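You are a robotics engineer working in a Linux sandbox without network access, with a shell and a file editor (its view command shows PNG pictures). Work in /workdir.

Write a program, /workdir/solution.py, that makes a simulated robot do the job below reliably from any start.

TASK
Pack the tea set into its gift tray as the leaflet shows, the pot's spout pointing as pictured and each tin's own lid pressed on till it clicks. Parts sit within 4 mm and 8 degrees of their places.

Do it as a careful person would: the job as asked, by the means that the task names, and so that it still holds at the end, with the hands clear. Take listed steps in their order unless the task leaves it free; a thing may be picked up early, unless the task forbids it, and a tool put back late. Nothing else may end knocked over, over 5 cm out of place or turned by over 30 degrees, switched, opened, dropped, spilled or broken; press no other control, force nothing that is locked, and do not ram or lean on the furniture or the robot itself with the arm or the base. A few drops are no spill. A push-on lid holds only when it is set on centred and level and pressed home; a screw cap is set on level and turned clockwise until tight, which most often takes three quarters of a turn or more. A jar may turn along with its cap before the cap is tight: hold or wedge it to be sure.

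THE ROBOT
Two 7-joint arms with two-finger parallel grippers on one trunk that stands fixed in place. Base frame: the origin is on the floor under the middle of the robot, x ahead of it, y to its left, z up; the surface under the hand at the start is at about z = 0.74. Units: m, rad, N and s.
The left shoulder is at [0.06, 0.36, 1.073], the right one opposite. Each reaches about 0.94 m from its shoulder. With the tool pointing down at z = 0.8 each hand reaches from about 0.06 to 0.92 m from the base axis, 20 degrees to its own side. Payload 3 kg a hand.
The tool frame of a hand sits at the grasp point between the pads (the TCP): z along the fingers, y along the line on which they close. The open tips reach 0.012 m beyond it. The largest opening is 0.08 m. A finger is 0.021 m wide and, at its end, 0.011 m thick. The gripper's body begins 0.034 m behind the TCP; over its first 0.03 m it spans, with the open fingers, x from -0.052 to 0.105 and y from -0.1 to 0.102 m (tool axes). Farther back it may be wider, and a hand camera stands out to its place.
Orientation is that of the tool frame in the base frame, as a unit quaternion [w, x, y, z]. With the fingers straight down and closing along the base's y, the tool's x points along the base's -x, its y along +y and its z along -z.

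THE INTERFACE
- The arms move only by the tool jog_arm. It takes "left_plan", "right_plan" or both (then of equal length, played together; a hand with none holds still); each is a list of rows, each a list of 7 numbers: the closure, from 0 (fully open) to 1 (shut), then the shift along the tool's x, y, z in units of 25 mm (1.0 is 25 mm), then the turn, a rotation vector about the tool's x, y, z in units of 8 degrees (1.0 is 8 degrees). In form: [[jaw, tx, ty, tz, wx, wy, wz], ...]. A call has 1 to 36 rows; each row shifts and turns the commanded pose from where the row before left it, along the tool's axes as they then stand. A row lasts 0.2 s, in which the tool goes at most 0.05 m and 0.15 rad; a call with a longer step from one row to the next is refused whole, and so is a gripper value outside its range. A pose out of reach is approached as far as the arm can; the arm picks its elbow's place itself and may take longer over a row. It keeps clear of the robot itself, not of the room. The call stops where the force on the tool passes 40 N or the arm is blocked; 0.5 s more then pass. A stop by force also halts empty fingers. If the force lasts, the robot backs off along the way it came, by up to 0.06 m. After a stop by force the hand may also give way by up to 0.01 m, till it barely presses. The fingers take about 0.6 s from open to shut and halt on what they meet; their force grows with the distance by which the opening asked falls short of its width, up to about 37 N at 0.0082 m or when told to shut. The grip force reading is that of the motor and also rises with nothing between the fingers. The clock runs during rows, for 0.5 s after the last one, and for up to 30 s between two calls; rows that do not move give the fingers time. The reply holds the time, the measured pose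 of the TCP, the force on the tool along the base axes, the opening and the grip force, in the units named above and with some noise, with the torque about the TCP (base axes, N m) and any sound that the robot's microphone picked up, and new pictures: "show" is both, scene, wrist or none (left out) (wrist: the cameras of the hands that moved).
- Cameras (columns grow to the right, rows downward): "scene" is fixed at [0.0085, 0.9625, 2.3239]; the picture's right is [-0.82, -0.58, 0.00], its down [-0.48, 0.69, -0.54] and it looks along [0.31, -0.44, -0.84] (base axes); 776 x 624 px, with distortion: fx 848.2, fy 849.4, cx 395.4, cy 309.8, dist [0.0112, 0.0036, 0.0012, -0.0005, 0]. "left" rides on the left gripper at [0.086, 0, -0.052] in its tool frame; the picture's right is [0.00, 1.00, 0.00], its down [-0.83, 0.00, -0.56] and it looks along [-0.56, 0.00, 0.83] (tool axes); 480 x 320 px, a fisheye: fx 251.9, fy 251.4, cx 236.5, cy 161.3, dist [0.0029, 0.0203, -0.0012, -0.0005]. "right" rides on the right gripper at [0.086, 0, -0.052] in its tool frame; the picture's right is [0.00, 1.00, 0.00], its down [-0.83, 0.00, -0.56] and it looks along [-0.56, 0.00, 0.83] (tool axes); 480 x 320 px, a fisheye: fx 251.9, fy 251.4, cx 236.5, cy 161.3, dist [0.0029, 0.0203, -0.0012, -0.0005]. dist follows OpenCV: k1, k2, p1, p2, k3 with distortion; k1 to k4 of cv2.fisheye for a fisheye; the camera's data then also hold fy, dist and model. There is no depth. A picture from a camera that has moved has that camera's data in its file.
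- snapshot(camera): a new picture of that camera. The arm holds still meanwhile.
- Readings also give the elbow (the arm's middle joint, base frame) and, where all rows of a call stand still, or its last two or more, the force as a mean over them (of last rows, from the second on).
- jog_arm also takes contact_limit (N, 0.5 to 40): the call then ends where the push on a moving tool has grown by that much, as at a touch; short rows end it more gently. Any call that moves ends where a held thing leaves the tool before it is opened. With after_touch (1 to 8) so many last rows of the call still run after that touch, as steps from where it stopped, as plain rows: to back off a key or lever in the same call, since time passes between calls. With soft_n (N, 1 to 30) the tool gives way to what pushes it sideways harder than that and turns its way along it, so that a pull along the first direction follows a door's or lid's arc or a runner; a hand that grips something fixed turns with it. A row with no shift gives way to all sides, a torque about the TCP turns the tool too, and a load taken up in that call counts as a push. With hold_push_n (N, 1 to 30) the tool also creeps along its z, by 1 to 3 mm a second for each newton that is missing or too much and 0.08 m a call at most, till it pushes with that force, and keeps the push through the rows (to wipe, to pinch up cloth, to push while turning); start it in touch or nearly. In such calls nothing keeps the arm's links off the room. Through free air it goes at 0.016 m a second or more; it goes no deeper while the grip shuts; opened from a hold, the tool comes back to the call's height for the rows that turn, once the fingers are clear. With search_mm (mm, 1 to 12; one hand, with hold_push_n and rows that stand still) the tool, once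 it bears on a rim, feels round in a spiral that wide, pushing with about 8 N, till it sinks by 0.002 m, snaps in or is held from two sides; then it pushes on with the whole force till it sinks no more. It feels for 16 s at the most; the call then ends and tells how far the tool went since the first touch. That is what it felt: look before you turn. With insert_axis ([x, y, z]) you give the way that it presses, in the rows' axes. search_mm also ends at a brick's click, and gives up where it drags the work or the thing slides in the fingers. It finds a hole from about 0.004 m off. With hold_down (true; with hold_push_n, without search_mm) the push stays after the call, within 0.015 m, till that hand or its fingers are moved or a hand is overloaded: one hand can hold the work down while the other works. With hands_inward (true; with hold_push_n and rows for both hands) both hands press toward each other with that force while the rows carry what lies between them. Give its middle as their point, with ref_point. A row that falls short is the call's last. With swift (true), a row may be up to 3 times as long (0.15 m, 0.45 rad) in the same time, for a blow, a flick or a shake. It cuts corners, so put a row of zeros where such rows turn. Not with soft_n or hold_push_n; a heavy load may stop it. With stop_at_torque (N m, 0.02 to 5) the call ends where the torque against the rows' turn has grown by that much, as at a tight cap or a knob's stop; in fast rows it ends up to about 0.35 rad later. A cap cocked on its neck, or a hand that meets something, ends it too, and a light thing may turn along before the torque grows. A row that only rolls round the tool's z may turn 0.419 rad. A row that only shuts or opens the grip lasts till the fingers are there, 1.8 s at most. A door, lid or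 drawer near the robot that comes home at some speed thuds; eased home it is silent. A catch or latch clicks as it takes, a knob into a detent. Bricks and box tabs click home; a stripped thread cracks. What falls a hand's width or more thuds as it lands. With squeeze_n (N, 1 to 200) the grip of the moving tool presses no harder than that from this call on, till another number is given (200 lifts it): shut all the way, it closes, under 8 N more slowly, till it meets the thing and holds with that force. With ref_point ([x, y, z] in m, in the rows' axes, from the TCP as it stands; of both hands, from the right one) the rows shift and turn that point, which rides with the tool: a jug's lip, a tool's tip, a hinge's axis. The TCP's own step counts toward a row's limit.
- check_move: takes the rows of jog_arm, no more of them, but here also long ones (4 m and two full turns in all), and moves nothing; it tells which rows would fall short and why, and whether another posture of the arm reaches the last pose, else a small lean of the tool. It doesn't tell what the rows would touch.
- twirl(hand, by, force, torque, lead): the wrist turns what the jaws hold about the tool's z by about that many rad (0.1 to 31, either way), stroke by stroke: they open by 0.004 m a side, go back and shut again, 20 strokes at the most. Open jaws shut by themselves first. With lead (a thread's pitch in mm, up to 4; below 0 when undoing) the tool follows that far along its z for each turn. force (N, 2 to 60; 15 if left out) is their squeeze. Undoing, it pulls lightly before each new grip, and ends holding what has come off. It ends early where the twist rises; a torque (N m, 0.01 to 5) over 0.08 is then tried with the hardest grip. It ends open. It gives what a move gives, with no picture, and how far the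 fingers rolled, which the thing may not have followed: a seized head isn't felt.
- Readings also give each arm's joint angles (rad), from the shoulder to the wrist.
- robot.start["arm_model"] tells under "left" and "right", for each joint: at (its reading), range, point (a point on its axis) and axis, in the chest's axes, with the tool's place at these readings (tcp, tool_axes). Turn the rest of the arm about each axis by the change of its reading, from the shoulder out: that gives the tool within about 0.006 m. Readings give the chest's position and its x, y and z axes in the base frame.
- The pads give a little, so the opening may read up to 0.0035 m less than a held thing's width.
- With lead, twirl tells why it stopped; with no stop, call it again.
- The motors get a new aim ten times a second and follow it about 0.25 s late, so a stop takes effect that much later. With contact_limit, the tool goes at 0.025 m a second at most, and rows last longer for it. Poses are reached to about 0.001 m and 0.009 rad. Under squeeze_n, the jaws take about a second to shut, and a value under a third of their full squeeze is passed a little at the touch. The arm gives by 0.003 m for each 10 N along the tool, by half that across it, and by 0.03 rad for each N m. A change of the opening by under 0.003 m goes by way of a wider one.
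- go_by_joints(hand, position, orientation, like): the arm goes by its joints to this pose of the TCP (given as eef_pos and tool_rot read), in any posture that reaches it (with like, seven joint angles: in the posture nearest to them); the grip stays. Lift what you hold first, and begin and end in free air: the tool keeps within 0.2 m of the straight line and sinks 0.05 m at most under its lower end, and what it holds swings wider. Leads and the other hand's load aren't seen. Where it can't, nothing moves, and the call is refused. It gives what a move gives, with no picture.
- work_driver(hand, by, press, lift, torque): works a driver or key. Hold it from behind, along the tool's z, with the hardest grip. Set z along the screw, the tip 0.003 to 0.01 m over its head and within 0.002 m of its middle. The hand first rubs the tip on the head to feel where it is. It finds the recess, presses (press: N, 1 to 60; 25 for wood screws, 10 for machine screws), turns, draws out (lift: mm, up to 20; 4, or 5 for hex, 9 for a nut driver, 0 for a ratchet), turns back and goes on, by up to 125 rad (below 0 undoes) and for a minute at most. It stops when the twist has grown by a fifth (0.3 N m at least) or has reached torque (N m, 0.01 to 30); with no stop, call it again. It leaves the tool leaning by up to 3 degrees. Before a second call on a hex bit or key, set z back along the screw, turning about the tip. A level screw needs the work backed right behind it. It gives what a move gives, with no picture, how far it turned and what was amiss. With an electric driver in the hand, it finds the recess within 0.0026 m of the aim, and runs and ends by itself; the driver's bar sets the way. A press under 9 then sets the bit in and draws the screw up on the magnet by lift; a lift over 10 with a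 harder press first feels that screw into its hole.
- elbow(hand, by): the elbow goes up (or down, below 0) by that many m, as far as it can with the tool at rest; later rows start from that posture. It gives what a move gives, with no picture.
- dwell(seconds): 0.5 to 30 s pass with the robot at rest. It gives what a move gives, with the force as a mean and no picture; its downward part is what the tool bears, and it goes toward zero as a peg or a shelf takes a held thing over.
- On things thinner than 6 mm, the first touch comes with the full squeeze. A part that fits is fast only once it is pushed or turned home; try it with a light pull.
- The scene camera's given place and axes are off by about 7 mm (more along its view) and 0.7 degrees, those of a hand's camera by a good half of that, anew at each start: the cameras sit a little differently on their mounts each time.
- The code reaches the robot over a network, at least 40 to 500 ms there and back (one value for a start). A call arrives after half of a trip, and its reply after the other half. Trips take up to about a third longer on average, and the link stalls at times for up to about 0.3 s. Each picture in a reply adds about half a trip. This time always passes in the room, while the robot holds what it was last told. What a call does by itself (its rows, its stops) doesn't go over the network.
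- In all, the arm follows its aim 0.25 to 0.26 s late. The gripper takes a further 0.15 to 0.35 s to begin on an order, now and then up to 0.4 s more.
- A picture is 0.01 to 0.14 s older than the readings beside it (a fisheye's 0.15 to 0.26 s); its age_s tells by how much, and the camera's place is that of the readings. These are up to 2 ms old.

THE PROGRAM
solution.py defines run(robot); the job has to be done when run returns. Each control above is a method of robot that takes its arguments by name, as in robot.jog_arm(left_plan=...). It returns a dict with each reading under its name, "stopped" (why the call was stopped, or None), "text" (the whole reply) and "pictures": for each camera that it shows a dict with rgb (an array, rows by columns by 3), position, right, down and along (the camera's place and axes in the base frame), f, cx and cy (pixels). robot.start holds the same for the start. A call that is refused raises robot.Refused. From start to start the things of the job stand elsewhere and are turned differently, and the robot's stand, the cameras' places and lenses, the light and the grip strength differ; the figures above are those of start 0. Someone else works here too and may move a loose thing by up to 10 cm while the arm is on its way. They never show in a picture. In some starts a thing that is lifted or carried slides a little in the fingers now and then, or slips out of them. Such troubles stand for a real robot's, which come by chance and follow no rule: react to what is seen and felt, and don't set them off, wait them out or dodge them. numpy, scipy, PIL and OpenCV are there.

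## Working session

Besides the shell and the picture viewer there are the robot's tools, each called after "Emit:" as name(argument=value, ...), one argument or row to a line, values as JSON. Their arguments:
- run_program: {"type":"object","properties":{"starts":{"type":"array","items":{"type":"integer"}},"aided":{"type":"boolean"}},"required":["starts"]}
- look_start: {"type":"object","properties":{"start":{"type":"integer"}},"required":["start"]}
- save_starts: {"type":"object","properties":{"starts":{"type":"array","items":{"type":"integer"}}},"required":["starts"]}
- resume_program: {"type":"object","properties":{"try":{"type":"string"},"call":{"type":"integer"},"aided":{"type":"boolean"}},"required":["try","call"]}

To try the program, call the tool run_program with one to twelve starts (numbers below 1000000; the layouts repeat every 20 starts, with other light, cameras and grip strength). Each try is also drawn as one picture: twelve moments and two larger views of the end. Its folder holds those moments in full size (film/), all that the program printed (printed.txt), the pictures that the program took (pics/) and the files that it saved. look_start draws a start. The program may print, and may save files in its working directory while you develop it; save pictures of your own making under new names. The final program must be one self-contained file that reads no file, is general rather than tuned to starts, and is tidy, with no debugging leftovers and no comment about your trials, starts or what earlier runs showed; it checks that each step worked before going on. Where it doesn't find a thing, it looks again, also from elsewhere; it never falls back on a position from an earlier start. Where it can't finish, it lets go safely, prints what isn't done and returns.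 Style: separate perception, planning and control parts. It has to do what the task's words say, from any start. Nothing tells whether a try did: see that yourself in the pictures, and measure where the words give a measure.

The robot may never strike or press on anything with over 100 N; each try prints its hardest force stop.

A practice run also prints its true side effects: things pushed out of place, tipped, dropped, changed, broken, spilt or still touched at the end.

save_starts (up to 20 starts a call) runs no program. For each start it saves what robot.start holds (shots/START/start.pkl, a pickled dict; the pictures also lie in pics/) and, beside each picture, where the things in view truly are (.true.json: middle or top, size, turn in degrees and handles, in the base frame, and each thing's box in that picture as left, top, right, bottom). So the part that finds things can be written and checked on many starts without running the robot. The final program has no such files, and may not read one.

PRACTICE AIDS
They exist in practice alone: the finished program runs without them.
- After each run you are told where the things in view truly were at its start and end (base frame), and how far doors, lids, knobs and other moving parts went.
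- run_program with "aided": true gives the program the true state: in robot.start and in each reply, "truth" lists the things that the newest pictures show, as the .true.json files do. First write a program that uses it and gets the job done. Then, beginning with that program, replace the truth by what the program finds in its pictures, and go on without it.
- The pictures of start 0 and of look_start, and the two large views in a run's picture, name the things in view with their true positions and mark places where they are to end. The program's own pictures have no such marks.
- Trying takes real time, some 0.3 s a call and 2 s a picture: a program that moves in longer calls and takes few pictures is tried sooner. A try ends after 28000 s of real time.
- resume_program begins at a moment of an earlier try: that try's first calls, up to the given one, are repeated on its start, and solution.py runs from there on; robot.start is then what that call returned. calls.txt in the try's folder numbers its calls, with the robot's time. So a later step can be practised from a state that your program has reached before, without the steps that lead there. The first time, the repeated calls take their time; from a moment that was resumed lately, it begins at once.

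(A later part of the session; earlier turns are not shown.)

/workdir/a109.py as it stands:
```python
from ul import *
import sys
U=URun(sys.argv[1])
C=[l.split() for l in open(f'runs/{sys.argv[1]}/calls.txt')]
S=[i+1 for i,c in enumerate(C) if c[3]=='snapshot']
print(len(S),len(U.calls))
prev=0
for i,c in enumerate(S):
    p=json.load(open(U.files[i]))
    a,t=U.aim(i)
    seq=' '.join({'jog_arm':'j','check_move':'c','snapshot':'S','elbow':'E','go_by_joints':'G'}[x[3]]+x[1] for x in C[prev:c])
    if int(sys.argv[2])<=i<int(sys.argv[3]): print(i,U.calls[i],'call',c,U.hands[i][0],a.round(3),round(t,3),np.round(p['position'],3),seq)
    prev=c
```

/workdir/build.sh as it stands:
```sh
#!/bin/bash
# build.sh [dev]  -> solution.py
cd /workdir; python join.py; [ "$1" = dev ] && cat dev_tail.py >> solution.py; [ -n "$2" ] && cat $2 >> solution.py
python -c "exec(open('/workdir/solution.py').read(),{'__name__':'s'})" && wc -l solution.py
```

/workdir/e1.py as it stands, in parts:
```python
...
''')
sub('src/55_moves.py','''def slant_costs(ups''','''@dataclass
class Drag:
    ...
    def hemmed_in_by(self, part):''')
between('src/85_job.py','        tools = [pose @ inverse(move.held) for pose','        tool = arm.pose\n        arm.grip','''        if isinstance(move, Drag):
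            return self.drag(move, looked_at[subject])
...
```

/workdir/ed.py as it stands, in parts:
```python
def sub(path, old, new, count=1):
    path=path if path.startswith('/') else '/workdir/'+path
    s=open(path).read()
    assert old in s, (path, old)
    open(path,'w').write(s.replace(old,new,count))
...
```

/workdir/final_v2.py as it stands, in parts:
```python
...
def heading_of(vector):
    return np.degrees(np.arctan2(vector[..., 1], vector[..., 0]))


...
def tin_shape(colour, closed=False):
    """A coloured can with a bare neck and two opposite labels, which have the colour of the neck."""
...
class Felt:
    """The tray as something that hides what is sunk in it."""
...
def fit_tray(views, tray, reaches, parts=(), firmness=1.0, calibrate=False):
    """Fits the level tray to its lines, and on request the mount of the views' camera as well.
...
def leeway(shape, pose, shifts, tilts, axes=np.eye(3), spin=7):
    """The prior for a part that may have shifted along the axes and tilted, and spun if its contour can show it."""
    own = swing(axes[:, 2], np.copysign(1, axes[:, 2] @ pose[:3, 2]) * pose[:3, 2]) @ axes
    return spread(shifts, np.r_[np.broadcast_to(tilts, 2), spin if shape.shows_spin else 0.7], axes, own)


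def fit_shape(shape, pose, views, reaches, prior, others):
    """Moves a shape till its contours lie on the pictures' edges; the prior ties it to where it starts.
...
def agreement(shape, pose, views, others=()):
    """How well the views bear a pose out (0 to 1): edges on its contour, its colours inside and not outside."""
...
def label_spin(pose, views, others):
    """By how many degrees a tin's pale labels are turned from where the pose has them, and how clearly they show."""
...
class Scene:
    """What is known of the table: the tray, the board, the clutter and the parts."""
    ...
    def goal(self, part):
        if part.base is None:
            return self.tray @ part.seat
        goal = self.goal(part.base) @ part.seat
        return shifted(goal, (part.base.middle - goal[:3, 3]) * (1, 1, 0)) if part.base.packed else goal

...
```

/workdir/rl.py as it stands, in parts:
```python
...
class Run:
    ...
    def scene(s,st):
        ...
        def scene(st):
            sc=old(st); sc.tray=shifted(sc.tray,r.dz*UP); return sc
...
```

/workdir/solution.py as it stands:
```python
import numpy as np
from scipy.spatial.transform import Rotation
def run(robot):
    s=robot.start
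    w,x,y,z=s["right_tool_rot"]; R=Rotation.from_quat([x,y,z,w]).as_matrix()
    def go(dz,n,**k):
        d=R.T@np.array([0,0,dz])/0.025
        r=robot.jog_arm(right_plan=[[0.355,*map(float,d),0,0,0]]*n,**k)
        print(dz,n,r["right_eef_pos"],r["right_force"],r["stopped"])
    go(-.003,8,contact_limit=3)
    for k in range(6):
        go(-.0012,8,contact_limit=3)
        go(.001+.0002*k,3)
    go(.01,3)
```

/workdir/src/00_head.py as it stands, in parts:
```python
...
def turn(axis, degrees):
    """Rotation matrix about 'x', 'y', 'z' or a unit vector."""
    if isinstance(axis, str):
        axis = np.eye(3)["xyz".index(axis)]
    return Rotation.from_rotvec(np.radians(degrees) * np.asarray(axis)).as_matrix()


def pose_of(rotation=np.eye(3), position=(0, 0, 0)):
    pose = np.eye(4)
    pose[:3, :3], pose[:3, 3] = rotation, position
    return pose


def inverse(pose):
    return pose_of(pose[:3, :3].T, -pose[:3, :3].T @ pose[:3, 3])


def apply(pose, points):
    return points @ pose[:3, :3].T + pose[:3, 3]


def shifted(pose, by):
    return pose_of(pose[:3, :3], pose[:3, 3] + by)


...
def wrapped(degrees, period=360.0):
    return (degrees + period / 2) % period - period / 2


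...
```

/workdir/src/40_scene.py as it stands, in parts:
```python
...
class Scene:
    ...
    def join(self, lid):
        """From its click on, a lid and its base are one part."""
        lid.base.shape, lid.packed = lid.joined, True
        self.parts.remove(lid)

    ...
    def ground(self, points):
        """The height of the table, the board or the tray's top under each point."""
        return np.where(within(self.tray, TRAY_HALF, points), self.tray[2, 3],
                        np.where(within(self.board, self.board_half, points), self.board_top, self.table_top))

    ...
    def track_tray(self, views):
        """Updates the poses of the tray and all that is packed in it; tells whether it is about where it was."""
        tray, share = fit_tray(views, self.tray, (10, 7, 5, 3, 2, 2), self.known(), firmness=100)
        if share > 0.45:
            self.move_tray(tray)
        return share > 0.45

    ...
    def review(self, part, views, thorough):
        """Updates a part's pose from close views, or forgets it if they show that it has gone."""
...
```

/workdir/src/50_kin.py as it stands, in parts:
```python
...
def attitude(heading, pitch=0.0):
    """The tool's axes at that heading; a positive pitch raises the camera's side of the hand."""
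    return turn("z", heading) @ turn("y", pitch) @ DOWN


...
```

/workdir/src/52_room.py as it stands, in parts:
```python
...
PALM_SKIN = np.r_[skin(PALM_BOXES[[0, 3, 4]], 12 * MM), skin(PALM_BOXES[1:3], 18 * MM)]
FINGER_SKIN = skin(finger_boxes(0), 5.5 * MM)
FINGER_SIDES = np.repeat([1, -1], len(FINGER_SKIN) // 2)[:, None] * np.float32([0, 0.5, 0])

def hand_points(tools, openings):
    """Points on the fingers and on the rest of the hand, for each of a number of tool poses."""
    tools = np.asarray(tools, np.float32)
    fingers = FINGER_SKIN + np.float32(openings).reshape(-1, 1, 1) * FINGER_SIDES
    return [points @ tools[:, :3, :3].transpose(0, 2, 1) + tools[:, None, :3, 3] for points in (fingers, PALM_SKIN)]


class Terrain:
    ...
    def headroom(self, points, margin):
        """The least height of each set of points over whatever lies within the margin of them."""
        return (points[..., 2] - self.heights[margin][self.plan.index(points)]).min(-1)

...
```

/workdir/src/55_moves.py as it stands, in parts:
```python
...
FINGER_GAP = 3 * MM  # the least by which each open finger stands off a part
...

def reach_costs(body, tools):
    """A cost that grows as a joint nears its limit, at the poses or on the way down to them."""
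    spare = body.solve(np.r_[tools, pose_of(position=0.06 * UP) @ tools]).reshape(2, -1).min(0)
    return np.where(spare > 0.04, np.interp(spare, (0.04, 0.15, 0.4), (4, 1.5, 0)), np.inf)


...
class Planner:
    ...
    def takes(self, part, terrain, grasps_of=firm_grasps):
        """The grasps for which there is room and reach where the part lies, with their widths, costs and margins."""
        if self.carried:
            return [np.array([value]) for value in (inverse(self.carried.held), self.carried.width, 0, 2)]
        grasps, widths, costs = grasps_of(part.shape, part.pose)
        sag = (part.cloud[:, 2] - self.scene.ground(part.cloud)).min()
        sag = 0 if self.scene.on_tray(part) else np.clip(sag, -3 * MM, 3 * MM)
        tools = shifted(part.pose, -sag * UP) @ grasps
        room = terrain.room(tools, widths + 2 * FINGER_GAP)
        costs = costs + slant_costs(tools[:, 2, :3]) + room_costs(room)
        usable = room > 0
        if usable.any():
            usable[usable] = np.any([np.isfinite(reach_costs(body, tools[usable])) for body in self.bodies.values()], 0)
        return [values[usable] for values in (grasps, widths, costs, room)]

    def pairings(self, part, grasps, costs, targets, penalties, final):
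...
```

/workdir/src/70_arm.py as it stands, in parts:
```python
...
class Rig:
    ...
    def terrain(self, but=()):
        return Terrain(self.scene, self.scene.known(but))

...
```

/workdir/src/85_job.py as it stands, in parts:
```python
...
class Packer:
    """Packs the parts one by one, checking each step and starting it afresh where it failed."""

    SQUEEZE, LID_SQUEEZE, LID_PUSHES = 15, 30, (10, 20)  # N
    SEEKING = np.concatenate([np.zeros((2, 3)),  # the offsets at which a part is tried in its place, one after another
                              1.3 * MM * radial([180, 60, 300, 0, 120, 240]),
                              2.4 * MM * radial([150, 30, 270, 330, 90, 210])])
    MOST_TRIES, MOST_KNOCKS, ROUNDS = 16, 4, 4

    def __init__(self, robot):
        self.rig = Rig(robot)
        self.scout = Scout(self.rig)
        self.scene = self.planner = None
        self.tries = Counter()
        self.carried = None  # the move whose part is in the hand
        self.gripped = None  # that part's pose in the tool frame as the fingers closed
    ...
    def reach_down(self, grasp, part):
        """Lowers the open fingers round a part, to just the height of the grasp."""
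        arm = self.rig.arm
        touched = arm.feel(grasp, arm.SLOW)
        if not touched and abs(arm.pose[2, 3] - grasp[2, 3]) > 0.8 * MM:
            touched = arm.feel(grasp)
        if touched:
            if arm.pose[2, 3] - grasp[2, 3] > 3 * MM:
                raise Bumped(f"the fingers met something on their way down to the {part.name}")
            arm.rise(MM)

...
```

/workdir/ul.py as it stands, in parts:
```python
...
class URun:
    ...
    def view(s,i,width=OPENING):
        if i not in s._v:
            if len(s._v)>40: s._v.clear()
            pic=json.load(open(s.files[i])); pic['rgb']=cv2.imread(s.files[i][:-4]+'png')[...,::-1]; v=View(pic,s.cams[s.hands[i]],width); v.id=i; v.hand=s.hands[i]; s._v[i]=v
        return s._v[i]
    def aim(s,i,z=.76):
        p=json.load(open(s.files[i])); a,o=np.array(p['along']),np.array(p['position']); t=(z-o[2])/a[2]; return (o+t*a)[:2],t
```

```bash
cd /workdir && cp final_v2.py solution.py && grep -n "def finger_boxes" -A10 src/*.py; grep -n "def corners_of" -A5 src/*.py; cat t7.py | head -60; cat > a110.py <<'E'
from ul import *
U=URun('023_start712')
tray=U.tray; print(tray.round(4))
sc=Scene(tray); P={p.name:p for p in sc.parts}; print(list(P))
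bt=[p for p in sc.parts if 'black tin' in p.name and 'lid' not in p.name][0]
g=sc.goal(bt); print(g.round(3))
closed=tin_shape('black',True)
lidded=False
for i in range(30,len(U.files)):
    a,t=U.aim(i)
    if np.linalg.norm(a-g[:2,3])<0.09:
        v=U.view(i)
        tr,share=fit_tray([v],tray,(10,7,5,3,2,2),[],firmness=100)
        g2=tr@bt.seat
        out=[]
        for sh in (bt.shape,closed):
            pose=fit_shape(sh,g2,[v],(4,3,2,1.5,1.5),leeway(sh,g2,(3,3,.1),.1),[Felt(tr)])
            out.append((round(agreement(sh,pose,[v],[Felt(tr)]),2),round(float(heading_of(pose[:3,0])),1),np.round(label_spin(pose,[v],[Felt(tr)]),2)))
        print(i,U.calls[i],a.round(3),out)
E
python a110.py
```

```text
src/30_view.py:19:def finger_boxes(width):
src/30_view.py-20-    boxes = FINGER_BOXES + [0, width / 2, 0]
src/30_view.py-21-    return np.concatenate([boxes, np.sort(boxes * [1, -1, 1], axis=1)])
src/30_view.py-22-
src/30_view.py-23-
src/30_view.py-24-def corners_of(boxes):
src/30_view.py-25-    picks = np.array(list(itertools.product((0, 1), repeat=3)))
src/30_view.py-26-    return boxes[:, picks, np.arange(3)]
src/30_view.py-27-
src/30_view.py-28-
src/30_view.py-29-def given_pose(picture):
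src/30_view.py:24:def corners_of(boxes):
src/30_view.py-25-    picks = np.array(list(itertools.product((0, 1), repeat=3)))
src/30_view.py-26-    return boxes[:, picks, np.arange(3)]
src/30_view.py-27-
src/30_view.py-28-
src/30_view.py-29-def given_pose(picture):
from rl import *
import sys,time
def scene_of(s):
    V,cams,tray,q,T,d=load(s); sc=Scene(tray); sc.board,sc.board_half,cl,P=pickle.load(open(f'cache/scene{s}.pkl','rb'))
    for p,(a,b) in zip(sc.parts,P): p.pose,p.score=a,b
    W=[v for v in V if v.tag in('first','cal','survey')]
    # repair wrong survey poses from the truth
    used=[]
    for p in sc.parts:
        tt=[t for t in T if t['name']==tname(p) and not any(t is u for u in used)]
        if not tt: continue
        t=min(tt,key=lambda t:np.linalg.norm(p.middle-t['centre'])) if p.pose is not None else tt[0]; used.append(t)
        if t.get('tilt',0)<3: p.pose=placed(p.shape,turn('z',t['yaw']),np.array(t['centre']))
        elif p.pose is None or abs(tilt_of(p.pose)-t['tilt'])>8 or np.linalg.norm(p.middle-t['centre'])>.008:
            c=np.array(t['centre']); f=sc.examine(p.shape,c,best_views(V,c,3),but=[p]); p.pose=f.pose; print('   re-examined',short(p),'%.2f t%.0f/%d'%(f.score,tilt_of(f.pose),t['tilt']))
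    sc.find_leaflet(W); sc.map_clutter(W)
    return sc,d
if __name__=='__main__':
  for s in map(int,sys.argv[1:]):
    f=f'cache/plan{s}.pkl'
    if not os.path.exists(f):
        sc,d=scene_of(s); pickle.dump((sc.tray,sc.board,sc.board_half,sc.colourful,sc.leaflet,[p.pose for p in sc.parts],{k:v for k,v in d['start'].items() if k!='pictures'}),open(f,'wb'))
    tray,b,bh,c,l,P,start=pickle.load(open(f,'rb')); sc=Scene(tray); sc.board,sc.board_half,sc.colourful,sc.leaflet=b,bh,c,l
    for p,a in zip(sc.parts,P): p.pose=a
    pl=Planner(sc,{h:Kinematics(start,h) for h in HANDS}); out=[]; t0=time.time()
    for p in sc.parts:
        for k in range(5):
            m=pl.next_move(p)
            if m is None: out.append('!!'+short(p)+' NONE'); p.pose=sc.goal(p); p.packed=True; break
            a,b=m.part.pose@inverse(m.held),m.target@inverse(m.held); la,lb=[np.sign(x[2,0])*(180-tilt_of(x)) for x in(a,b)]
            o=short(m.part)+':'+m.hand[0]
            if abs(la)>3 or abs(lb)>3: o+='(%.0f>%.0f)'%(la,lb)
            if min(m.gaps)<4.5*MM: o+='[g%.0f/%.0f]'%tuple(np.array(m.gaps)/MM)
            if not m.final: o='~'+o+'t%.0f>%.0f'%(tilt_of(m.part.pose),tilt_of(m.target))
            if len(o)>len(short(m.part))+2: out.append(o)
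            pl.hand=m.hand; m.part.pose=m.target
            if m.final: p.packed=True; break
            if tilt_of(m.target)<30: m.part.pose=pose_of(swing(m.target[:3,2],UP)@m.target[:3,:3],np.r_[m.target[:2,3],sc.board_top])
        else: out.append('!!'+short(p)+' LOOP'); p.pose=sc.goal(p); p.packed=True
    print(s,'%.0fs'%(time.time()-t0),' '.join(out),flush=True)
[[ 0.01  1.    0.    0.39]
 [-1.    0.01  0.    0.11]
 [ 0.    0.    1.    0.77]
 [ 0.    0.    0.    1.  ]]
['pot', 'lid of the pot', 'jug', 'red tin', 'green tin', 'black tin', 'lid of the red tin', 'lid of the green tin', 'lid of the black tin', 'scoop', 'tortoise', 'cup 1 (green)', 'cup 2 (white)', 'cup 3 (blue)', 'cup 4 (blue)', 'cup 5 (white)', 'cup 6 (green)']
[[ 0.01  1.    0.    0.46]
 [-1.    0.01  0.   -0.04]
 [ 0.    0.    1.    0.76]
 [ 0.    0.    0.    1.  ]]
58 253 [0.46 0.05] [(np.float64(0.04), -89.8, array([15.,  0.])), (np.float64(0.02), -89.8, array([22.  ,  0.02]))]
60 263 [ 0.45 -0.13] [(np.float64(0.02), -89.6, array([46.  ,  0.21])), (np.float64(0.02), -89.6, array([41.  ,  0.22]))]
63 281 [0.45 0.03] [(np.float64(0.12), -89.7, array([39.  ,  0.08])), (np.float64(0.06), -89.8, array([-87.  ,   0.36]))]
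64 289 [0.46 0.01] [(np.float64(0.03), -89.7, array([76.  ,  0.26])), (np.float64(0.03), -89.7, array([76.  ,  0.31]))]
75 344 [0.46 0.03] [(np.float64(0.16), -89.8, array([0., 0.])), (np.float64(0.04), -89.8, array([0., 0.]))]
76 349 [0.46 0.03] [(np.float64(0.2), -89.8, array([0., 0.])), (np.float64(0.04), -89.8, array([0., 0.]))]
77 355 [0.46 0.03] [(np.float64(0.2), -89.8, array([0., 0.])), (np.float64(0.04), -89.8, array([0., 0.]))]
78 360 [0.46 0.03] [(np.float64(0.2), -89.8, array([0., 0.])), (np.float64(0.04), -89.8, array([0., 0.]))]
79 365 [0.46 0.03] [(np.float64(0.16), -89.8, array([0., 0.])), (np.float64(0.02), -89.8, array([0., 0.]))]
80 370 [0.46 0.03] [(np.float64(0.17), -89.8, array([0., 0.])), (np.float64(0.02), -89.8, array([0., 0.]))]
81 374 [0.46 0.03] [(np.float64(0.17), -89.8, array([0., 0.])), (np.float64(0.02), -89.8, array([0., 0.]))]
82 380 [0.46 0.03] [(np.float64(0.18), -89.8, array([0., 0.])), (np.float64(0.05), -89.8, array([0., 0.]))]
83 386 [0.46 0.03] [(np.float64(0.22), -89.8, array([0., 0.])), (np.float64(0.04), -89.8, array([0., 0.]))]
84 391 [0.46 0.03] [(np.float64(0.23), -89.8, array([0., 0.])), (np.float64(0.05), -89.8, array([0., 0.]))]
85 395 [0.46 0.03] [(np.float64(0.23), -89.8, array([0., 0.])), (np.float64(0.02), -89.8, array([0., 0.]))]
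86 401 [0.46 0.03] [(np.float64(0.18), -89.8, array([0., 0.])), (np.float64(0.05), -89.8, array([0., 0.]))]
87 406 [0.46 0.03] [(np.float64(0.2), -89.8, array([0., 0.])), (np.float64(0.05), -89.8, array([0., 0.]))]
88 412 [0.46 0.04] [(np.float64(0.73), -89.8, array([0., 0.])), (np.float64(0.06), -89.8, array([0., 0.]))]
97 458 [0.46 0.01] [(np.float64(0.06), -89.6, array([4.  , 0.46])), (np.float64(0.07), -89.6, array([1.  , 0.44]))]
98 464 [ 0.47 -0.  ] [(np.float64(0.42), -89.6, array([7.  , 0.36])), (np.float64(0.17), -89.5, array([4.  , 0.42]))]
102 483 [ 0.46 -0.04] [(np.float64(0.21), -89.6, array([2.  , 0.38])), (np.float64(0.2), -89.8, array([-1.  ,  0.42]))]
103 489 [ 0.46 -0.05] [(np.float64(0.06), -89.7, array([5.  , 0.25])), (np.float64(0.42), -89.8, array([5.  , 0.36]))]
115 550 [0.39 0.01] [(np.float64(0.18), -89.8, array([1.  , 0.42])), (np.float64(0.18), -89.8, array([1.  , 0.41]))]
151 725 [ 0.41 -0.01] [(np.float64(0.19), -89.6, array([4.  , 0.57])), (np.float64(0.62), -89.4, array([6.  , 0.51]))]
152 728 [ 0.4 -0. ] [(np.float64(0.13), -89.6, array([9.  , 0.47])), (np.float64(0.58), -90.1, array([7.  , 0.47]))]
```

```bash
cd /workdir && python a109.py 023_start712 70 90; python - <<'E'
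import cv2,numpy as np
from ul import *
U=URun('023_start712')
ims=[cv2.imread(U.files[i][:-4]+'png') for i in (72,73,74,75,76,80,86,87,88)]
ims=[np.clip(i*1.5,0,255).astype(np.uint8) for i in ims]
cv2.imwrite('/workdir/v/a.png',np.vstack([np.hstack(ims[k:k+3]) for k in (0,3,6)]))
E
```

```text
157 157
70 320 call 280 r [ 0.66 -0.37] 0.151 [ 0.59 -0.43  0.89] c525.8 j529.0 S529.3
71 323 call 283 r [ 0.65 -0.36] 0.153 [ 0.59 -0.3   0.89] c529.8 j534.4 S534.7
72 326 call 286 r [ 0.66 -0.36] 0.159 [ 0.59 -0.3   0.89] c536.4 j538.2 S538.5
73 329 call 289 r [ 0.66 -0.36] 0.158 [ 0.59 -0.43  0.89] c539.0 j543.5 S543.8
74 334 call 294 r [ 0.69 -0.36] 0.089 [ 0.77 -0.36  0.8 ] c545.5 j550.3 j551.7 j552.7 S553.0
75 344 call 303 r [0.46 0.03] 0.171 [ 0.46 -0.05  0.91] j554.6 j557.7 j560.1 c560.5 j568.5 j571.6 j573.9 j574.9 S575.2
76 349 call 308 r [0.46 0.03] 0.171 [ 0.46 -0.05  0.91] j576.7 j577.9 j580.0 j581.5 S581.9
77 355 call 313 r [0.46 0.03] 0.173 [ 0.46 -0.05  0.91] j583.5 j584.6 j586.6 j588.2 S588.5
78 360 call 318 r [0.46 0.03] 0.173 [ 0.46 -0.05  0.91] j590.1 j591.3 j592.9 j594.4 S594.6
79 365 call 323 r [0.46 0.03] 0.172 [ 0.46 -0.05  0.91] j596.2 j597.4 j599.3 j600.8 S601.0
80 370 call 328 r [0.46 0.03] 0.173 [ 0.46 -0.05  0.91] j602.6 j603.8 j605.5 j606.9 S607.2
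81 374 call 332 r [0.46 0.03] 0.172 [ 0.46 -0.05  0.91] j608.8 j610.5 j611.9 S612.2
82 380 call 337 r [0.46 0.03] 0.173 [ 0.46 -0.05  0.91] j613.8 j615.0 j616.6 j618.1 S618.4
83 386 call 343 r [0.46 0.03] 0.172 [ 0.46 -0.05  0.91] j620.0 j621.1 j622.3 j624.0 j625.4 S625.7
84 391 call 348 r [0.46 0.03] 0.172 [ 0.46 -0.05  0.91] j627.3 j628.5 j630.7 j632.3 S632.5
85 395 call 352 r [0.46 0.03] 0.172 [ 0.46 -0.05  0.91] j634.1 j635.7 j637.2 S637.5
86 401 call 358 r [0.46 0.03] 0.172 [ 0.46 -0.05  0.91] j639.1 j640.3 j641.5 j643.1 j644.5 S644.8
87 406 call 362 r [0.46 0.03] 0.172 [ 0.46 -0.05  0.91] j646.4 j648.0 j649.4 S649.7
88 412 call 368 r [0.46 0.04] 0.201 [ 0.46 -0.05  0.94] j651.3 j652.4 j655.6 j656.9 j659.9 S660.2
89 416 call 372 l [ 0.43 -0.21] 0.158 [ 0.34 -0.19  0.89] j666.2 c666.6 j673.0 S673.3
```

View /workdir/v/a.png

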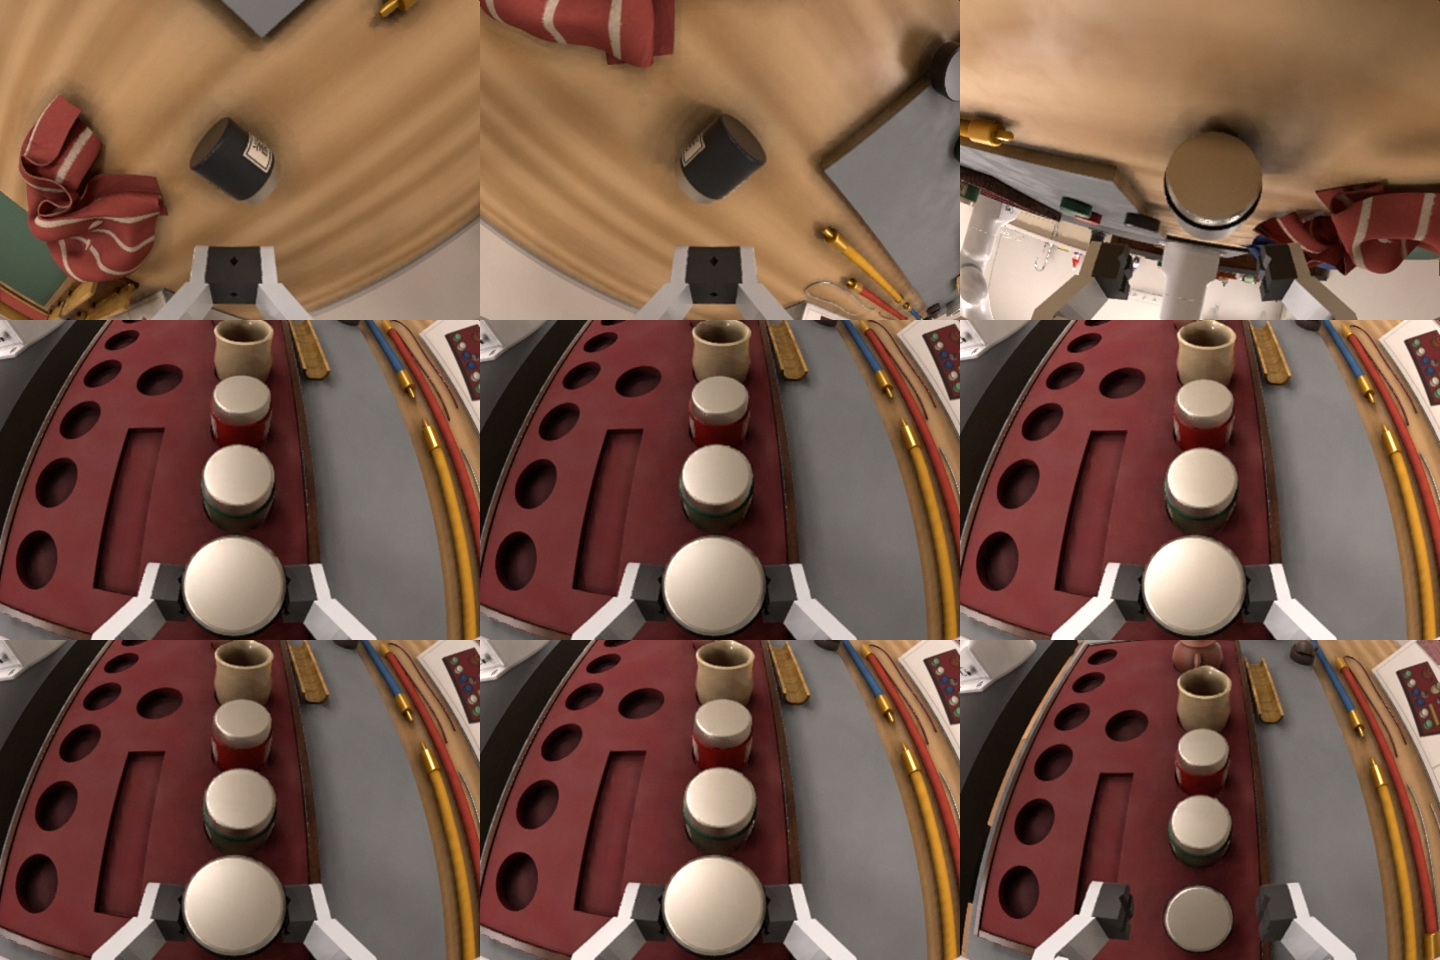

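```bash
cd /workdir && cat > a111.py <<'E'
from ul import *
T={710:(-91,-88,90,91,90,-90),711:(-89,-90,-88,-91,88,-90),712:(-89,-95,88,-90,-83,-90),713:(-90,-88,91,91,np.nan,-90),714:(-90,-93,-92,-89,87,-90),
   715:(-90,-89,-89,-88,91,-90),716:(-91,-89,88,89,91,-90),717:(-90,-88,-88,-92,-89,-90),718:(-89,-93,-89,-89,89,-90),719:(-89,-94,-89,-91,-89,-90)}
N=['pot','jug','red tin','green tin','black tin','tortoise']
E=[]
for s,t in T.items():
    U=URun(f'023_start{s}'); sc=Scene(U.tray); n=len(U.files)
    for p in sc.parts: p.pose=sc.goal(p); p.packed=True
    for p in [p for p in sc.parts if p.clicks]: sc.join(p)
    est={}
    for k,x in enumerate((0.12,0,-0.12)):
        V=[U.view(n-6+2*k+j) for j in (0,1)]
        sc.track_tray(V); sc.track_tray(V)
        for p in sc.parts:
            if p.name in N and abs(apply(inverse(sc.tray),p.middle)[0]-x)<0.06:
                e=[]
                for r in range(2):
                    sc.review(p,V,False); p.packed=True
                    e.append(float(wrapped(heading_of(p.pose[:3,0])+90,180)))
                est[p.name]=e
    tr=[float(wrapped(a+90,180)) for a in t]
    print(s,'tray %.1f'%(heading_of(sc.tray[:3,0])+90),' | '.join('%s %.0f: %.1f %.1f'%(m[:5],a,*est[m]) for m,a in zip(N,tr)),flush=True)
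    E.append([[e-a for e in est[m]] for m,a in zip(N,tr)])
E=np.array(E); print(np.nanmean(E,0).round(1).T,np.nanstd(E,0).round(1).T)
E
timeout 550 python a111.py; sed -n 8,18p src/30_view.py
```

```text
710 tray -0.0 pot -1: 0.3 0.3 | jug 2: 0.2 0.2 | red t 0: 0.7 0.8 | green 1: 0.7 1.1 | black 0: 0.2 0.3 | torto 0: 0.9 0.9
711 tray -0.0 pot 1: 2.9 3.0 | jug 0: 0.5 0.5 | red t 2: 0.7 1.5 | green -1: -0.4 -0.8 | black -2: -1.3 -1.5 | torto 0: -0.9 -0.9
712 tray 0.0 pot 1: 4.0 4.0 | jug -5: -3.3 -3.4 | red t -2: -1.3 -1.2 | green 0: 0.4 0.0 | black 7: 6.3 6.5 | torto 0: -0.6 -0.6
713 tray 0.1 pot 0: 2.1 2.3 | jug 2: 0.2 0.7 | red t 1: 0.8 1.5 | green 1: 0.7 1.2 | black nan: -1.9 -2.0 | torto 0: -0.6 -0.6
714 tray -0.0 pot 0: 2.9 2.9 | jug -3: 0.2 0.3 | red t -2: -1.2 -1.8 | green 1: 0.7 1.3 | black -3: -2.1 -3.1 | torto 0: -1.2 -1.1
715 tray 0.0 pot 0: 2.4 2.4 | jug 1: 5.4 5.3 | red t 1: 0.7 0.7 | green 2: 1.7 2.4 | black 1: 0.4 0.6 | torto 0: 0.2 0.2
716 tray 0.1 pot -1: 1.5 1.5 | jug 1: 1.2 0.8 | red t -2: -1.7 -2.9 | green -1: -0.3 -0.5 | black 1: 1.0 1.2 | torto 0: -0.9 -0.8
717 tray 0.1 pot 0: 1.3 1.3 | jug 2: -0.0 -0.0 | red t 2: 2.1 2.8 | green -2: -0.6 -1.0 | black 1: 0.3 0.6 | torto 0: 1.2 1.3
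718 tray 0.0 pot 1: 1.9 1.9 | jug -3: -5.4 -5.3 | red t 1: 1.2 1.9 | green 1: 0.6 1.0 | black -1: -0.4 -0.5 | torto 0: 0.2 0.2
719 tray -0.0 pot 1: 1.8 1.8 | jug -4: -4.4 -4.4 | red t 1: 1.4 2.1 | green -1: -0.2 -0.3 | black 1: 0.3 0.5 | torto 0: 0.3 0.3
[[ 1.9  0.2  0.1  0.2 -0.  -0.1]
 [ 1.9  0.2  0.3  0.3 -0.  -0.1]] [[0.8 2.2 0.6 0.6 0.6 0.8]
 [0.8 2.2 0.7 0.3 0.4 0.8]]
    [(-35, -102, -46), (35, 102, -34)],
    [(-53, -102, -120), (53, 102, -46)],
    [(-53, -53, -260), (53, 53, -120)],
    [(68, -20, -85), (96, 20, -44)],
    [(96, -20, -95), (115, 20, -56)]])
FINGER_BOXES = MM * np.array([  # the same, with y counted from the face of the pad
    [(-10.5, 0, -7), (10.5, 11.5, 12)],
    [(-10.5, 3, -20), (10.5, 20, -7)],
    [(-10.5, 5, -34), (10.5, 27, -20)]])
```

```bash
cd /workdir && ls cache/plan*.pkl | wc -l && (timeout 280 python t7.py 0 1 2 3 4 5 6 7 8 9 > t7_before_a.txt & timeout 280 python t7.py 10 11 12 13 14 15 16 17 18 19 > t7_before_b.txt; wait); cat t7_before_?.txt | cut -c1-260; head -20 rl.py; cat ed.py
```

```text
20
0 16s ~redT:r(-16>58)[g3/7]t86>12 ~scoop:lt0>0 L-redT:l[g7/3] L-greenT:r[g7/3] L-blackT:r[g7/4]
1 14s blackT:r(-20>0) L-redT:r[g7/4] L-greenT:r(17>0)[g5/4] L-blackT:r[g7/4] cup4(blu:l(-23>35)
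2 14s ~scoop:lt0>0 ~blackT:r(-24>53)t89>12 L-redT:l[g7/4] L-greenT:l[g7/4] L-blackT:l[g7/4] tortoise:l(10>10) cup1(gre:l(20>20) cup2(whi:l(20>20) cup3(blu:l(10>10)
3 8s pot:r(54>0) blackT:r(10>10) L-redT:r[g7/3] L-greenT:r[g7/4] L-blackT:r[g5/4] cup1(gre:l(10>10) cup2(whi:l(20>20) cup5(whi:l(30>30)
4 9s ~scoop:lt0>0 L-redT:r[g7/3] L-greenT:r[g7/4] L-blackT:r(-19>0)[g7/4] scoop:r[g7/4]
5 10s L-redT:l[g7/4] L-greenT:l(10>10)[g7/4] L-blackT:l[g7/4] scoop:l[g7/4]
6 14s ~scoop:lt0>0 L-redT:l(24>-5)[g5/4] L-greenT:l[g7/3] L-blackT:r[g5/4] cup5(whi:l(10>10)
7 13s ~scoop:lt0>0 L-redT:r[g7/4] L-greenT:l[g7/3] L-blackT:r(10>10)[g7/4] ~tortoise:l(20>20)t0>0 cup2(whi:l(20>20) cup5(whi:l(10>10)
8 14s ~scoop:r(-30>-30)t0>0 L-redT:r[g7/4] L-greenT:r[g7/4] L-blackT:r[g7/4]
9 15s pot:r(10>10) ~scoop:l(10>10)t0>0 ~greenT:r(43>-38)t93>12 blackT:r(30>30) L-redT:r(10>10)[g7/4] L-greenT:r[g7/4] L-blackT:l[g7/4] cup1(gre:l(10>10) cup2(whi:l(20>20) cup5(whi:l(-10>-10)
10 17s ~scoop:lt0>0 redT:r(-9>10) ~blackT:r(44>-33)t89>12 L-redT:r(21>-10)[g7/4] L-greenT:r[g7/3] L-blackT:r(-14>25)[g5/4]
11 18s pot:r(10>10) ~scoop:rt0>0 ~scoop:lt0>0 L-redT:r(20>-5)[g5/4] L-greenT:r(5>20)[g7/4] L-blackT:l[g5/3] ~tortoise:l(-26>46)[g3/7]t129>60 ~tortoise:l(0>48)t60>12 cup1(gre:l(20>20) cup2(whi:l(-10>-10) cup4(blu:l(20>20)
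12 10s pot:r(10>10) ~scoop:rt0>0 blackT:r(-33>55) L-redT:l[g7/4] L-greenT:l[g7/4] L-blackT:l[g7/4] cup1(gre:l(-10>-10) cup5(whi:l(30>30)
13 12s ~scoop:lt0>0 greenT:r(55>-40)[g5/3] L-redT:r[g7/4] L-greenT:l[g7/4] L-blackT:l[g7/3]
14 9s L-pot:r(31>0) ~scoop:rt0>0 blackT:r(10>10) L-redT:r[g7/4] L-greenT:r(7>20)[g7/4] L-blackT:r(-29>0)[g7/4] cup5(whi:l(-35>30)
15 12s ~greenT:r(52>-35)t87>0 L-redT:l[g7/3] L-greenT:r[g7/4] L-blackT:r[g7/4]
16 11s pot:r(-22>5) ~scoop:r(-10>-10)t0>0 redT:r(10>10) ~greenT:r(-31>60)t91>0 blackT:r(10>10) L-redT:r[g7/3] L-greenT:r(20>20)[g7/4] L-blackT:r(31>10)[g5/4] scoop:l[g7/4] cup1(gre:l(10>10) cup3(blu:l(30>30)
17 15s L-pot:l(7>-5) ~scoop:lt0>0 ~redT:r(-14>51)t89>24 L-redT:r(-10>-10)[g7/4] L-greenT:r[g7/4] L-blackT:r[g7/3] scoop:r[g7/4]
18 15s ~scoop:lt0>0 L-redT:r(-10>-10)[g7/3] L-greenT:l(10>10)[g7/4] L-blackT:r(-24>10)[g5/4] ~tortoise:r(15>40)[g4/7]t25>0 cup1(gre:l(20>20) cup2(whi:l(-20>-20) cup3(blu:l(10>10) cup5(whi:l(-10>-10)
19 17s ~redT:r(-14>56)t90>24 ~greenT:r(25>-41)t90>24 L-redT:r[g7/4] L-greenT:r[g7/4] L-blackT:r[g7/4] ~scoop:l(-10>-10)t0>0
"""run-log helpers"""
import os; os.environ['OMP_NUM_THREADS']='1'; os.environ['OPENBLAS_NUM_THREADS']='1'
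import glob,pickle
exec(''.join(open(f).read() for f in sorted(glob.glob('/workdir/src/*.py'))))
np.set_printoptions(precision=2,suppress=True,linewidth=160)
TN={'pot':'small clay pot','lid of the pot':'small clay pot lid','jug':'cream sharing jug','scoop':'bamboo leaf scoop','tortoise':'clay tortoise',**{f'{c} tin':f'small {c} tin' for c in('red','green','black')},**{f'lid of the {c} tin':f'{c} tin lid' for c in('red','green','black')}}
def tname(p): return TN.get(p.name) or p.name.split('(')[1][:-1]+' tasting cup'
def short(p): return p.name.replace('lid of the ','L-').replace(' tin','T').replace(' ','')[:8]
def mm(v): return '('+','.join('%.1f'%x for x in np.ravel(v)/MM)+')'
PARTS=leaflet_parts()
class Run:
    def __init__(s,name):
        s.name=name; s.L=L=pickle.load(open(f'/workdir/runs/{name}/log.pkl','rb')); s.cams={h:Camera(*c) for h,c in L['cameras'].items()}; s.events=L['events']; s._v={}
    def view(s,i):
        if i not in s._v:
            if len(s._v)>25: s._v.clear()
            d=s.L['views'][i]; pic={**d['pic'],'rgb':cv2.imdecode(d['pic']['rgb'],1)}; v=View(pic,s.cams[d['hand']],d['width']); v.truth=d['truth']; v.id=i; v.hand=d['hand']; s._v[i]=v
        return s._v[i]
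    def scene(s,st):
        sc=Scene(np.array(s.L['survey']['tray'])); sv=s.L['survey']; sc.board,sc.board_half,sc.colourful,sc.leaflet=sv['board'],sv['board_half'],sv['colourful'],sv['leaflet']; sc.tray=st['tray']
def sub(path, old, new, count=1):
    path=path if path.startswith('/') else '/workdir/'+path
    s=open(path).read()
    assert old in s, (path, old)
    open(path,'w').write(s.replace(old,new,count))
def between(path, a, b, new):
    path=path if path.startswith('/') else '/workdir/'+path
    s=open(path).read(); i=s.index(a); j=s.index(b,i) if b else len(s)
    open(path,'w').write(s[:i]+new+s[j:])
```

```bash
cd /workdir && python - <<'E'
from ed import *
sub('src/52_room.py','''def hand_points(tools, openings):
    """Points on the fingers and on the rest of the hand, for each of a number of tool poses."""
    tools = np.asarray(tools, np.float32)
    fingers = FINGER_SKIN + np.float32(openings).reshape(-1, 1, 1) * FINGER_SIDES
    return [points @ tools[:, :3, :3].transpose(0, 2, 1) + tools[:, None, :3, 3] for points in (fingers, PALM_SKIN)]
''','''def placed_points(tools, points):
    """Points given in the tool frame, at each of a number of tool poses."""
    tools = np.asarray(tools, np.float32)
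    return points @ tools[:, :3, :3].transpose(0, 2, 1) + tools[:, None, :3, 3]


def finger_points(tools, openings):
    return placed_points(tools, FINGER_SKIN + np.float32(openings).reshape(-1, 1, 1) * FINGER_SIDES)


def hand_points(tools, openings):
    """Points on the fingers and on the rest of the hand, for each of a number of tool poses."""
    return [finger_points(tools, openings), placed_points(tools, PALM_SKIN)]
''')
sub('src/55_moves.py','''def reach_costs(body, tools):''','''def graze_costs(headroom):
    """A cost for fingertips that come so near what is under them that they may strike it."""
    return np.interp(headroom, (1.5 * MM, 2.5 * MM), (2.5, 0))


def reach_costs(body, tools):''')
sub('src/55_moves.py','''        if usable.any():
            usable[usable] =''','''        if usable.any():
            fingers = finger_points(tools[usable], widths[usable] + 2 * FINGER_GAP)
            costs[usable] += graze_costs(terrain.headroom(fingers, 2))
            usable[usable] =''')
E
sed -e 's/if len(o)>len(short(m.part))+2: out.append(o)/hr=Terrain(sc,sc.known(but=[m.part])).headroom(finger_points([a],[m.width+6*MM]),2)[0]\/MM; o=short(m.part)+"%s:%.1f[z%.0f p%.0f]"%("" if m.final else "~",hr,inverse(m.held)[2,3]\/MM,la); out+=[o]*int(hr<2.9 or (m.part.clicks and abs(inverse(m.held)[2,3]\/MM-15)>1))/' t7.py > t7b.py
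sed -e 's/^def scene_of/import rl; rl.graze_costs=lambda h:0*h\ndef scene_of/' t7b.py > t7c.py
(timeout 280 python t7c.py 0 1 2 3 4 5 6 7 8 9 10 11 12 13 14 15 16 17 18 19 > t7_c.txt & timeout 280 python t7b.py 0 1 2 3 4 5 6 7 8 9 10 11 12 13 14 15 16 17 18 19 > t7_b.txt; wait); echo before; cat t7_c.txt; echo after; cat t7_b.txt
```

```text
before
0 17s redT~:-1.7[z31 p-16]
1 13s L-greenT:4.0[z18 p17] L-blackT:-1.1[z15 p0]
2 9s L-redT:-1.2[z15 p-0] L-blackT:2.8[z15 p-0]
3 7s L-blackT:-1.0[z15 p-0]
4 8s 
5 7s L-greenT:2.0[z15 p10] L-blackT:2.2[z15 p-0]
6 8s L-redT:1.5[z18 p24]
7 10s L-blackT:-1.5[z15 p10]
8 8s 
9 8s L-redT:2.8[z15 p10]
10 10s blackT~:2.5[z32 p44] L-redT:3.7[z18 p21] L-blackT:4.8[z17 p-14]
11 13s L-redT:-1.7[z15 p20] L-greenT:0.0[z17 p5] tortoise~:-1.5[z6 p-26]
12 10s L-blackT:1.7[z15 p0]
13 9s L-greenT:-1.4[z15 p0] L-blackT:2.8[z15 p-0]
14 8s L-redT:2.5[z15 p0] L-greenT:-1.6[z17 p7] L-blackT:2.8[z15 p-29]
15 10s L-blackT:0.8[z15 p0]
16 8s L-greenT:2.5[z17 p20] L-blackT:0.3[z15 p31]
17 8s L-redT:2.1[z15 p-10] L-blackT:1.0[z15 p0]
18 11s L-redT:1.3[z15 p-10] L-greenT:2.2[z15 p10] L-blackT:-0.4[z15 p-24] tortoise~:0.5[z27 p15]
19 12s redT~:1.6[z29 p-14] L-blackT:1.3[z15 p0]
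after
0 17s 
1 14s L-greenT:4.0[z18 p17] L-blackT:1.9[z18 p0]
2 9s L-redT:1.8[z18 p-0] L-blackT:2.8[z15 p-0]
3 7s L-blackT:2.0[z18 p-0]
4 8s 
5 7s L-blackT:2.2[z15 p-0]
6 8s L-redT:1.5[z18 p24]
7 7s L-blackT:0.3[z15 p-0]
8 13s 
9 14s L-redT:5.7[z18 p10]
10 11s blackT~:2.5[z32 p44] L-redT:3.7[z18 p21] L-blackT:4.8[z17 p-14]
11 11s L-redT:0.3[z18 p24] L-greenT:0.0[z17 p5] tortoise~:-1.5[z6 p-26]
12 7s L-blackT:1.7[z15 p0]
13 11s L-greenT:1.6[z18 p0] L-blackT:2.8[z15 p-0]
14 8s L-redT:2.5[z15 p0] L-greenT:-0.8[z18 p2] L-blackT:2.8[z15 p-29]
15 10s L-blackT:0.8[z15 p0]
16 8s L-greenT:2.5[z17 p20] L-blackT:0.3[z15 p31]
17 9s L-blackT:1.0[z15 p0]
18 9s L-redT:4.3[z18 p-10] L-blackT:6.3[z18 p-34]
19 13s redT~:1.6[z29 p-14] L-blackT:1.3[z15 p0]
```

```bash
cd /workdir && cp src_bak11/*.py src/ && python - <<'E'
from ed import *
sub('src/85_job.py','''        """Lowers the open fingers round a part, to just the height of the grasp."""
        arm = self.rig.arm
''','''        """Lowers the open fingers round a part to the grasp, or as near as leaves their tips clear of the ground."""
        arm = self.rig.arm
        fingers, _ = hand_points([grasp], arm.width)
        lacking = (self.scene.ground(fingers) + self.TIP_ROOM - fingers[..., 2]).max()
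        grasp = shifted(grasp, UP * np.clip(lacking, 0, 3 * MM))
''')
sub('src/85_job.py','''    MOST_TRIES, MOST_KNOCKS''','''    TIP_ROOM = 2.5 * MM
    MOST_TRIES, MOST_KNOCKS''')
E
grep -n "def within" -A6 src/*.py; grep -n "THICKNESS =\|POCKET_DEPTH =\|TRAY_TOP =" src/*.py; ./build.sh && python lint.py && python - <<'E'
from rl import *
tray=pose_of(turn('z',-90),(0.395,0.205,0.772)); sc=Scene(tray); sc.board_half=np.array([.5,.25])
for p in (0,-10,20):
    g=pose_of(attitude(220,p),(0.298,-0.166,sc.board_top+0.015))
    f,_=hand_points([g],0.0516); print(f.shape,(sc.ground(f)+2.5*MM-f[...,2]).max()/MM)
E
cp solution.py final_v3.py; rm -rf src_bak12; cp -r src src_bak12
```

```text
src/33_tray.py:60:def within(pose, half_size, points):
src/33_tray.py-61-    """Whether points lie over the rectangle of that pose and half size."""
src/33_tray.py-62-    return (abs((points[..., :2] - pose[:2, 3]) @ pose[:2, :2]) < half_size).all(-1)
src/33_tray.py-63-
src/33_tray.py-64-
src/33_tray.py-65-@dataclass
src/33_tray.py-66-class Felt:
src/33_tray.py:9:TRAY_TOP = 0.771
src/33_tray.py:10:TRAY_THICKNESS = 19 * MM
src/33_tray.py:11:BOARD_THICKNESS = 12 * MM
2636 solution.py
unused local material_shares layer
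unused local material_shares layer
unused local colour_map layer
unused local colour_map layer
(1, 492, 3) -0.5000065714121371
(1, 492, 3) 1.1409920341370894
(1, 492, 3) 2.3675163884260275
```

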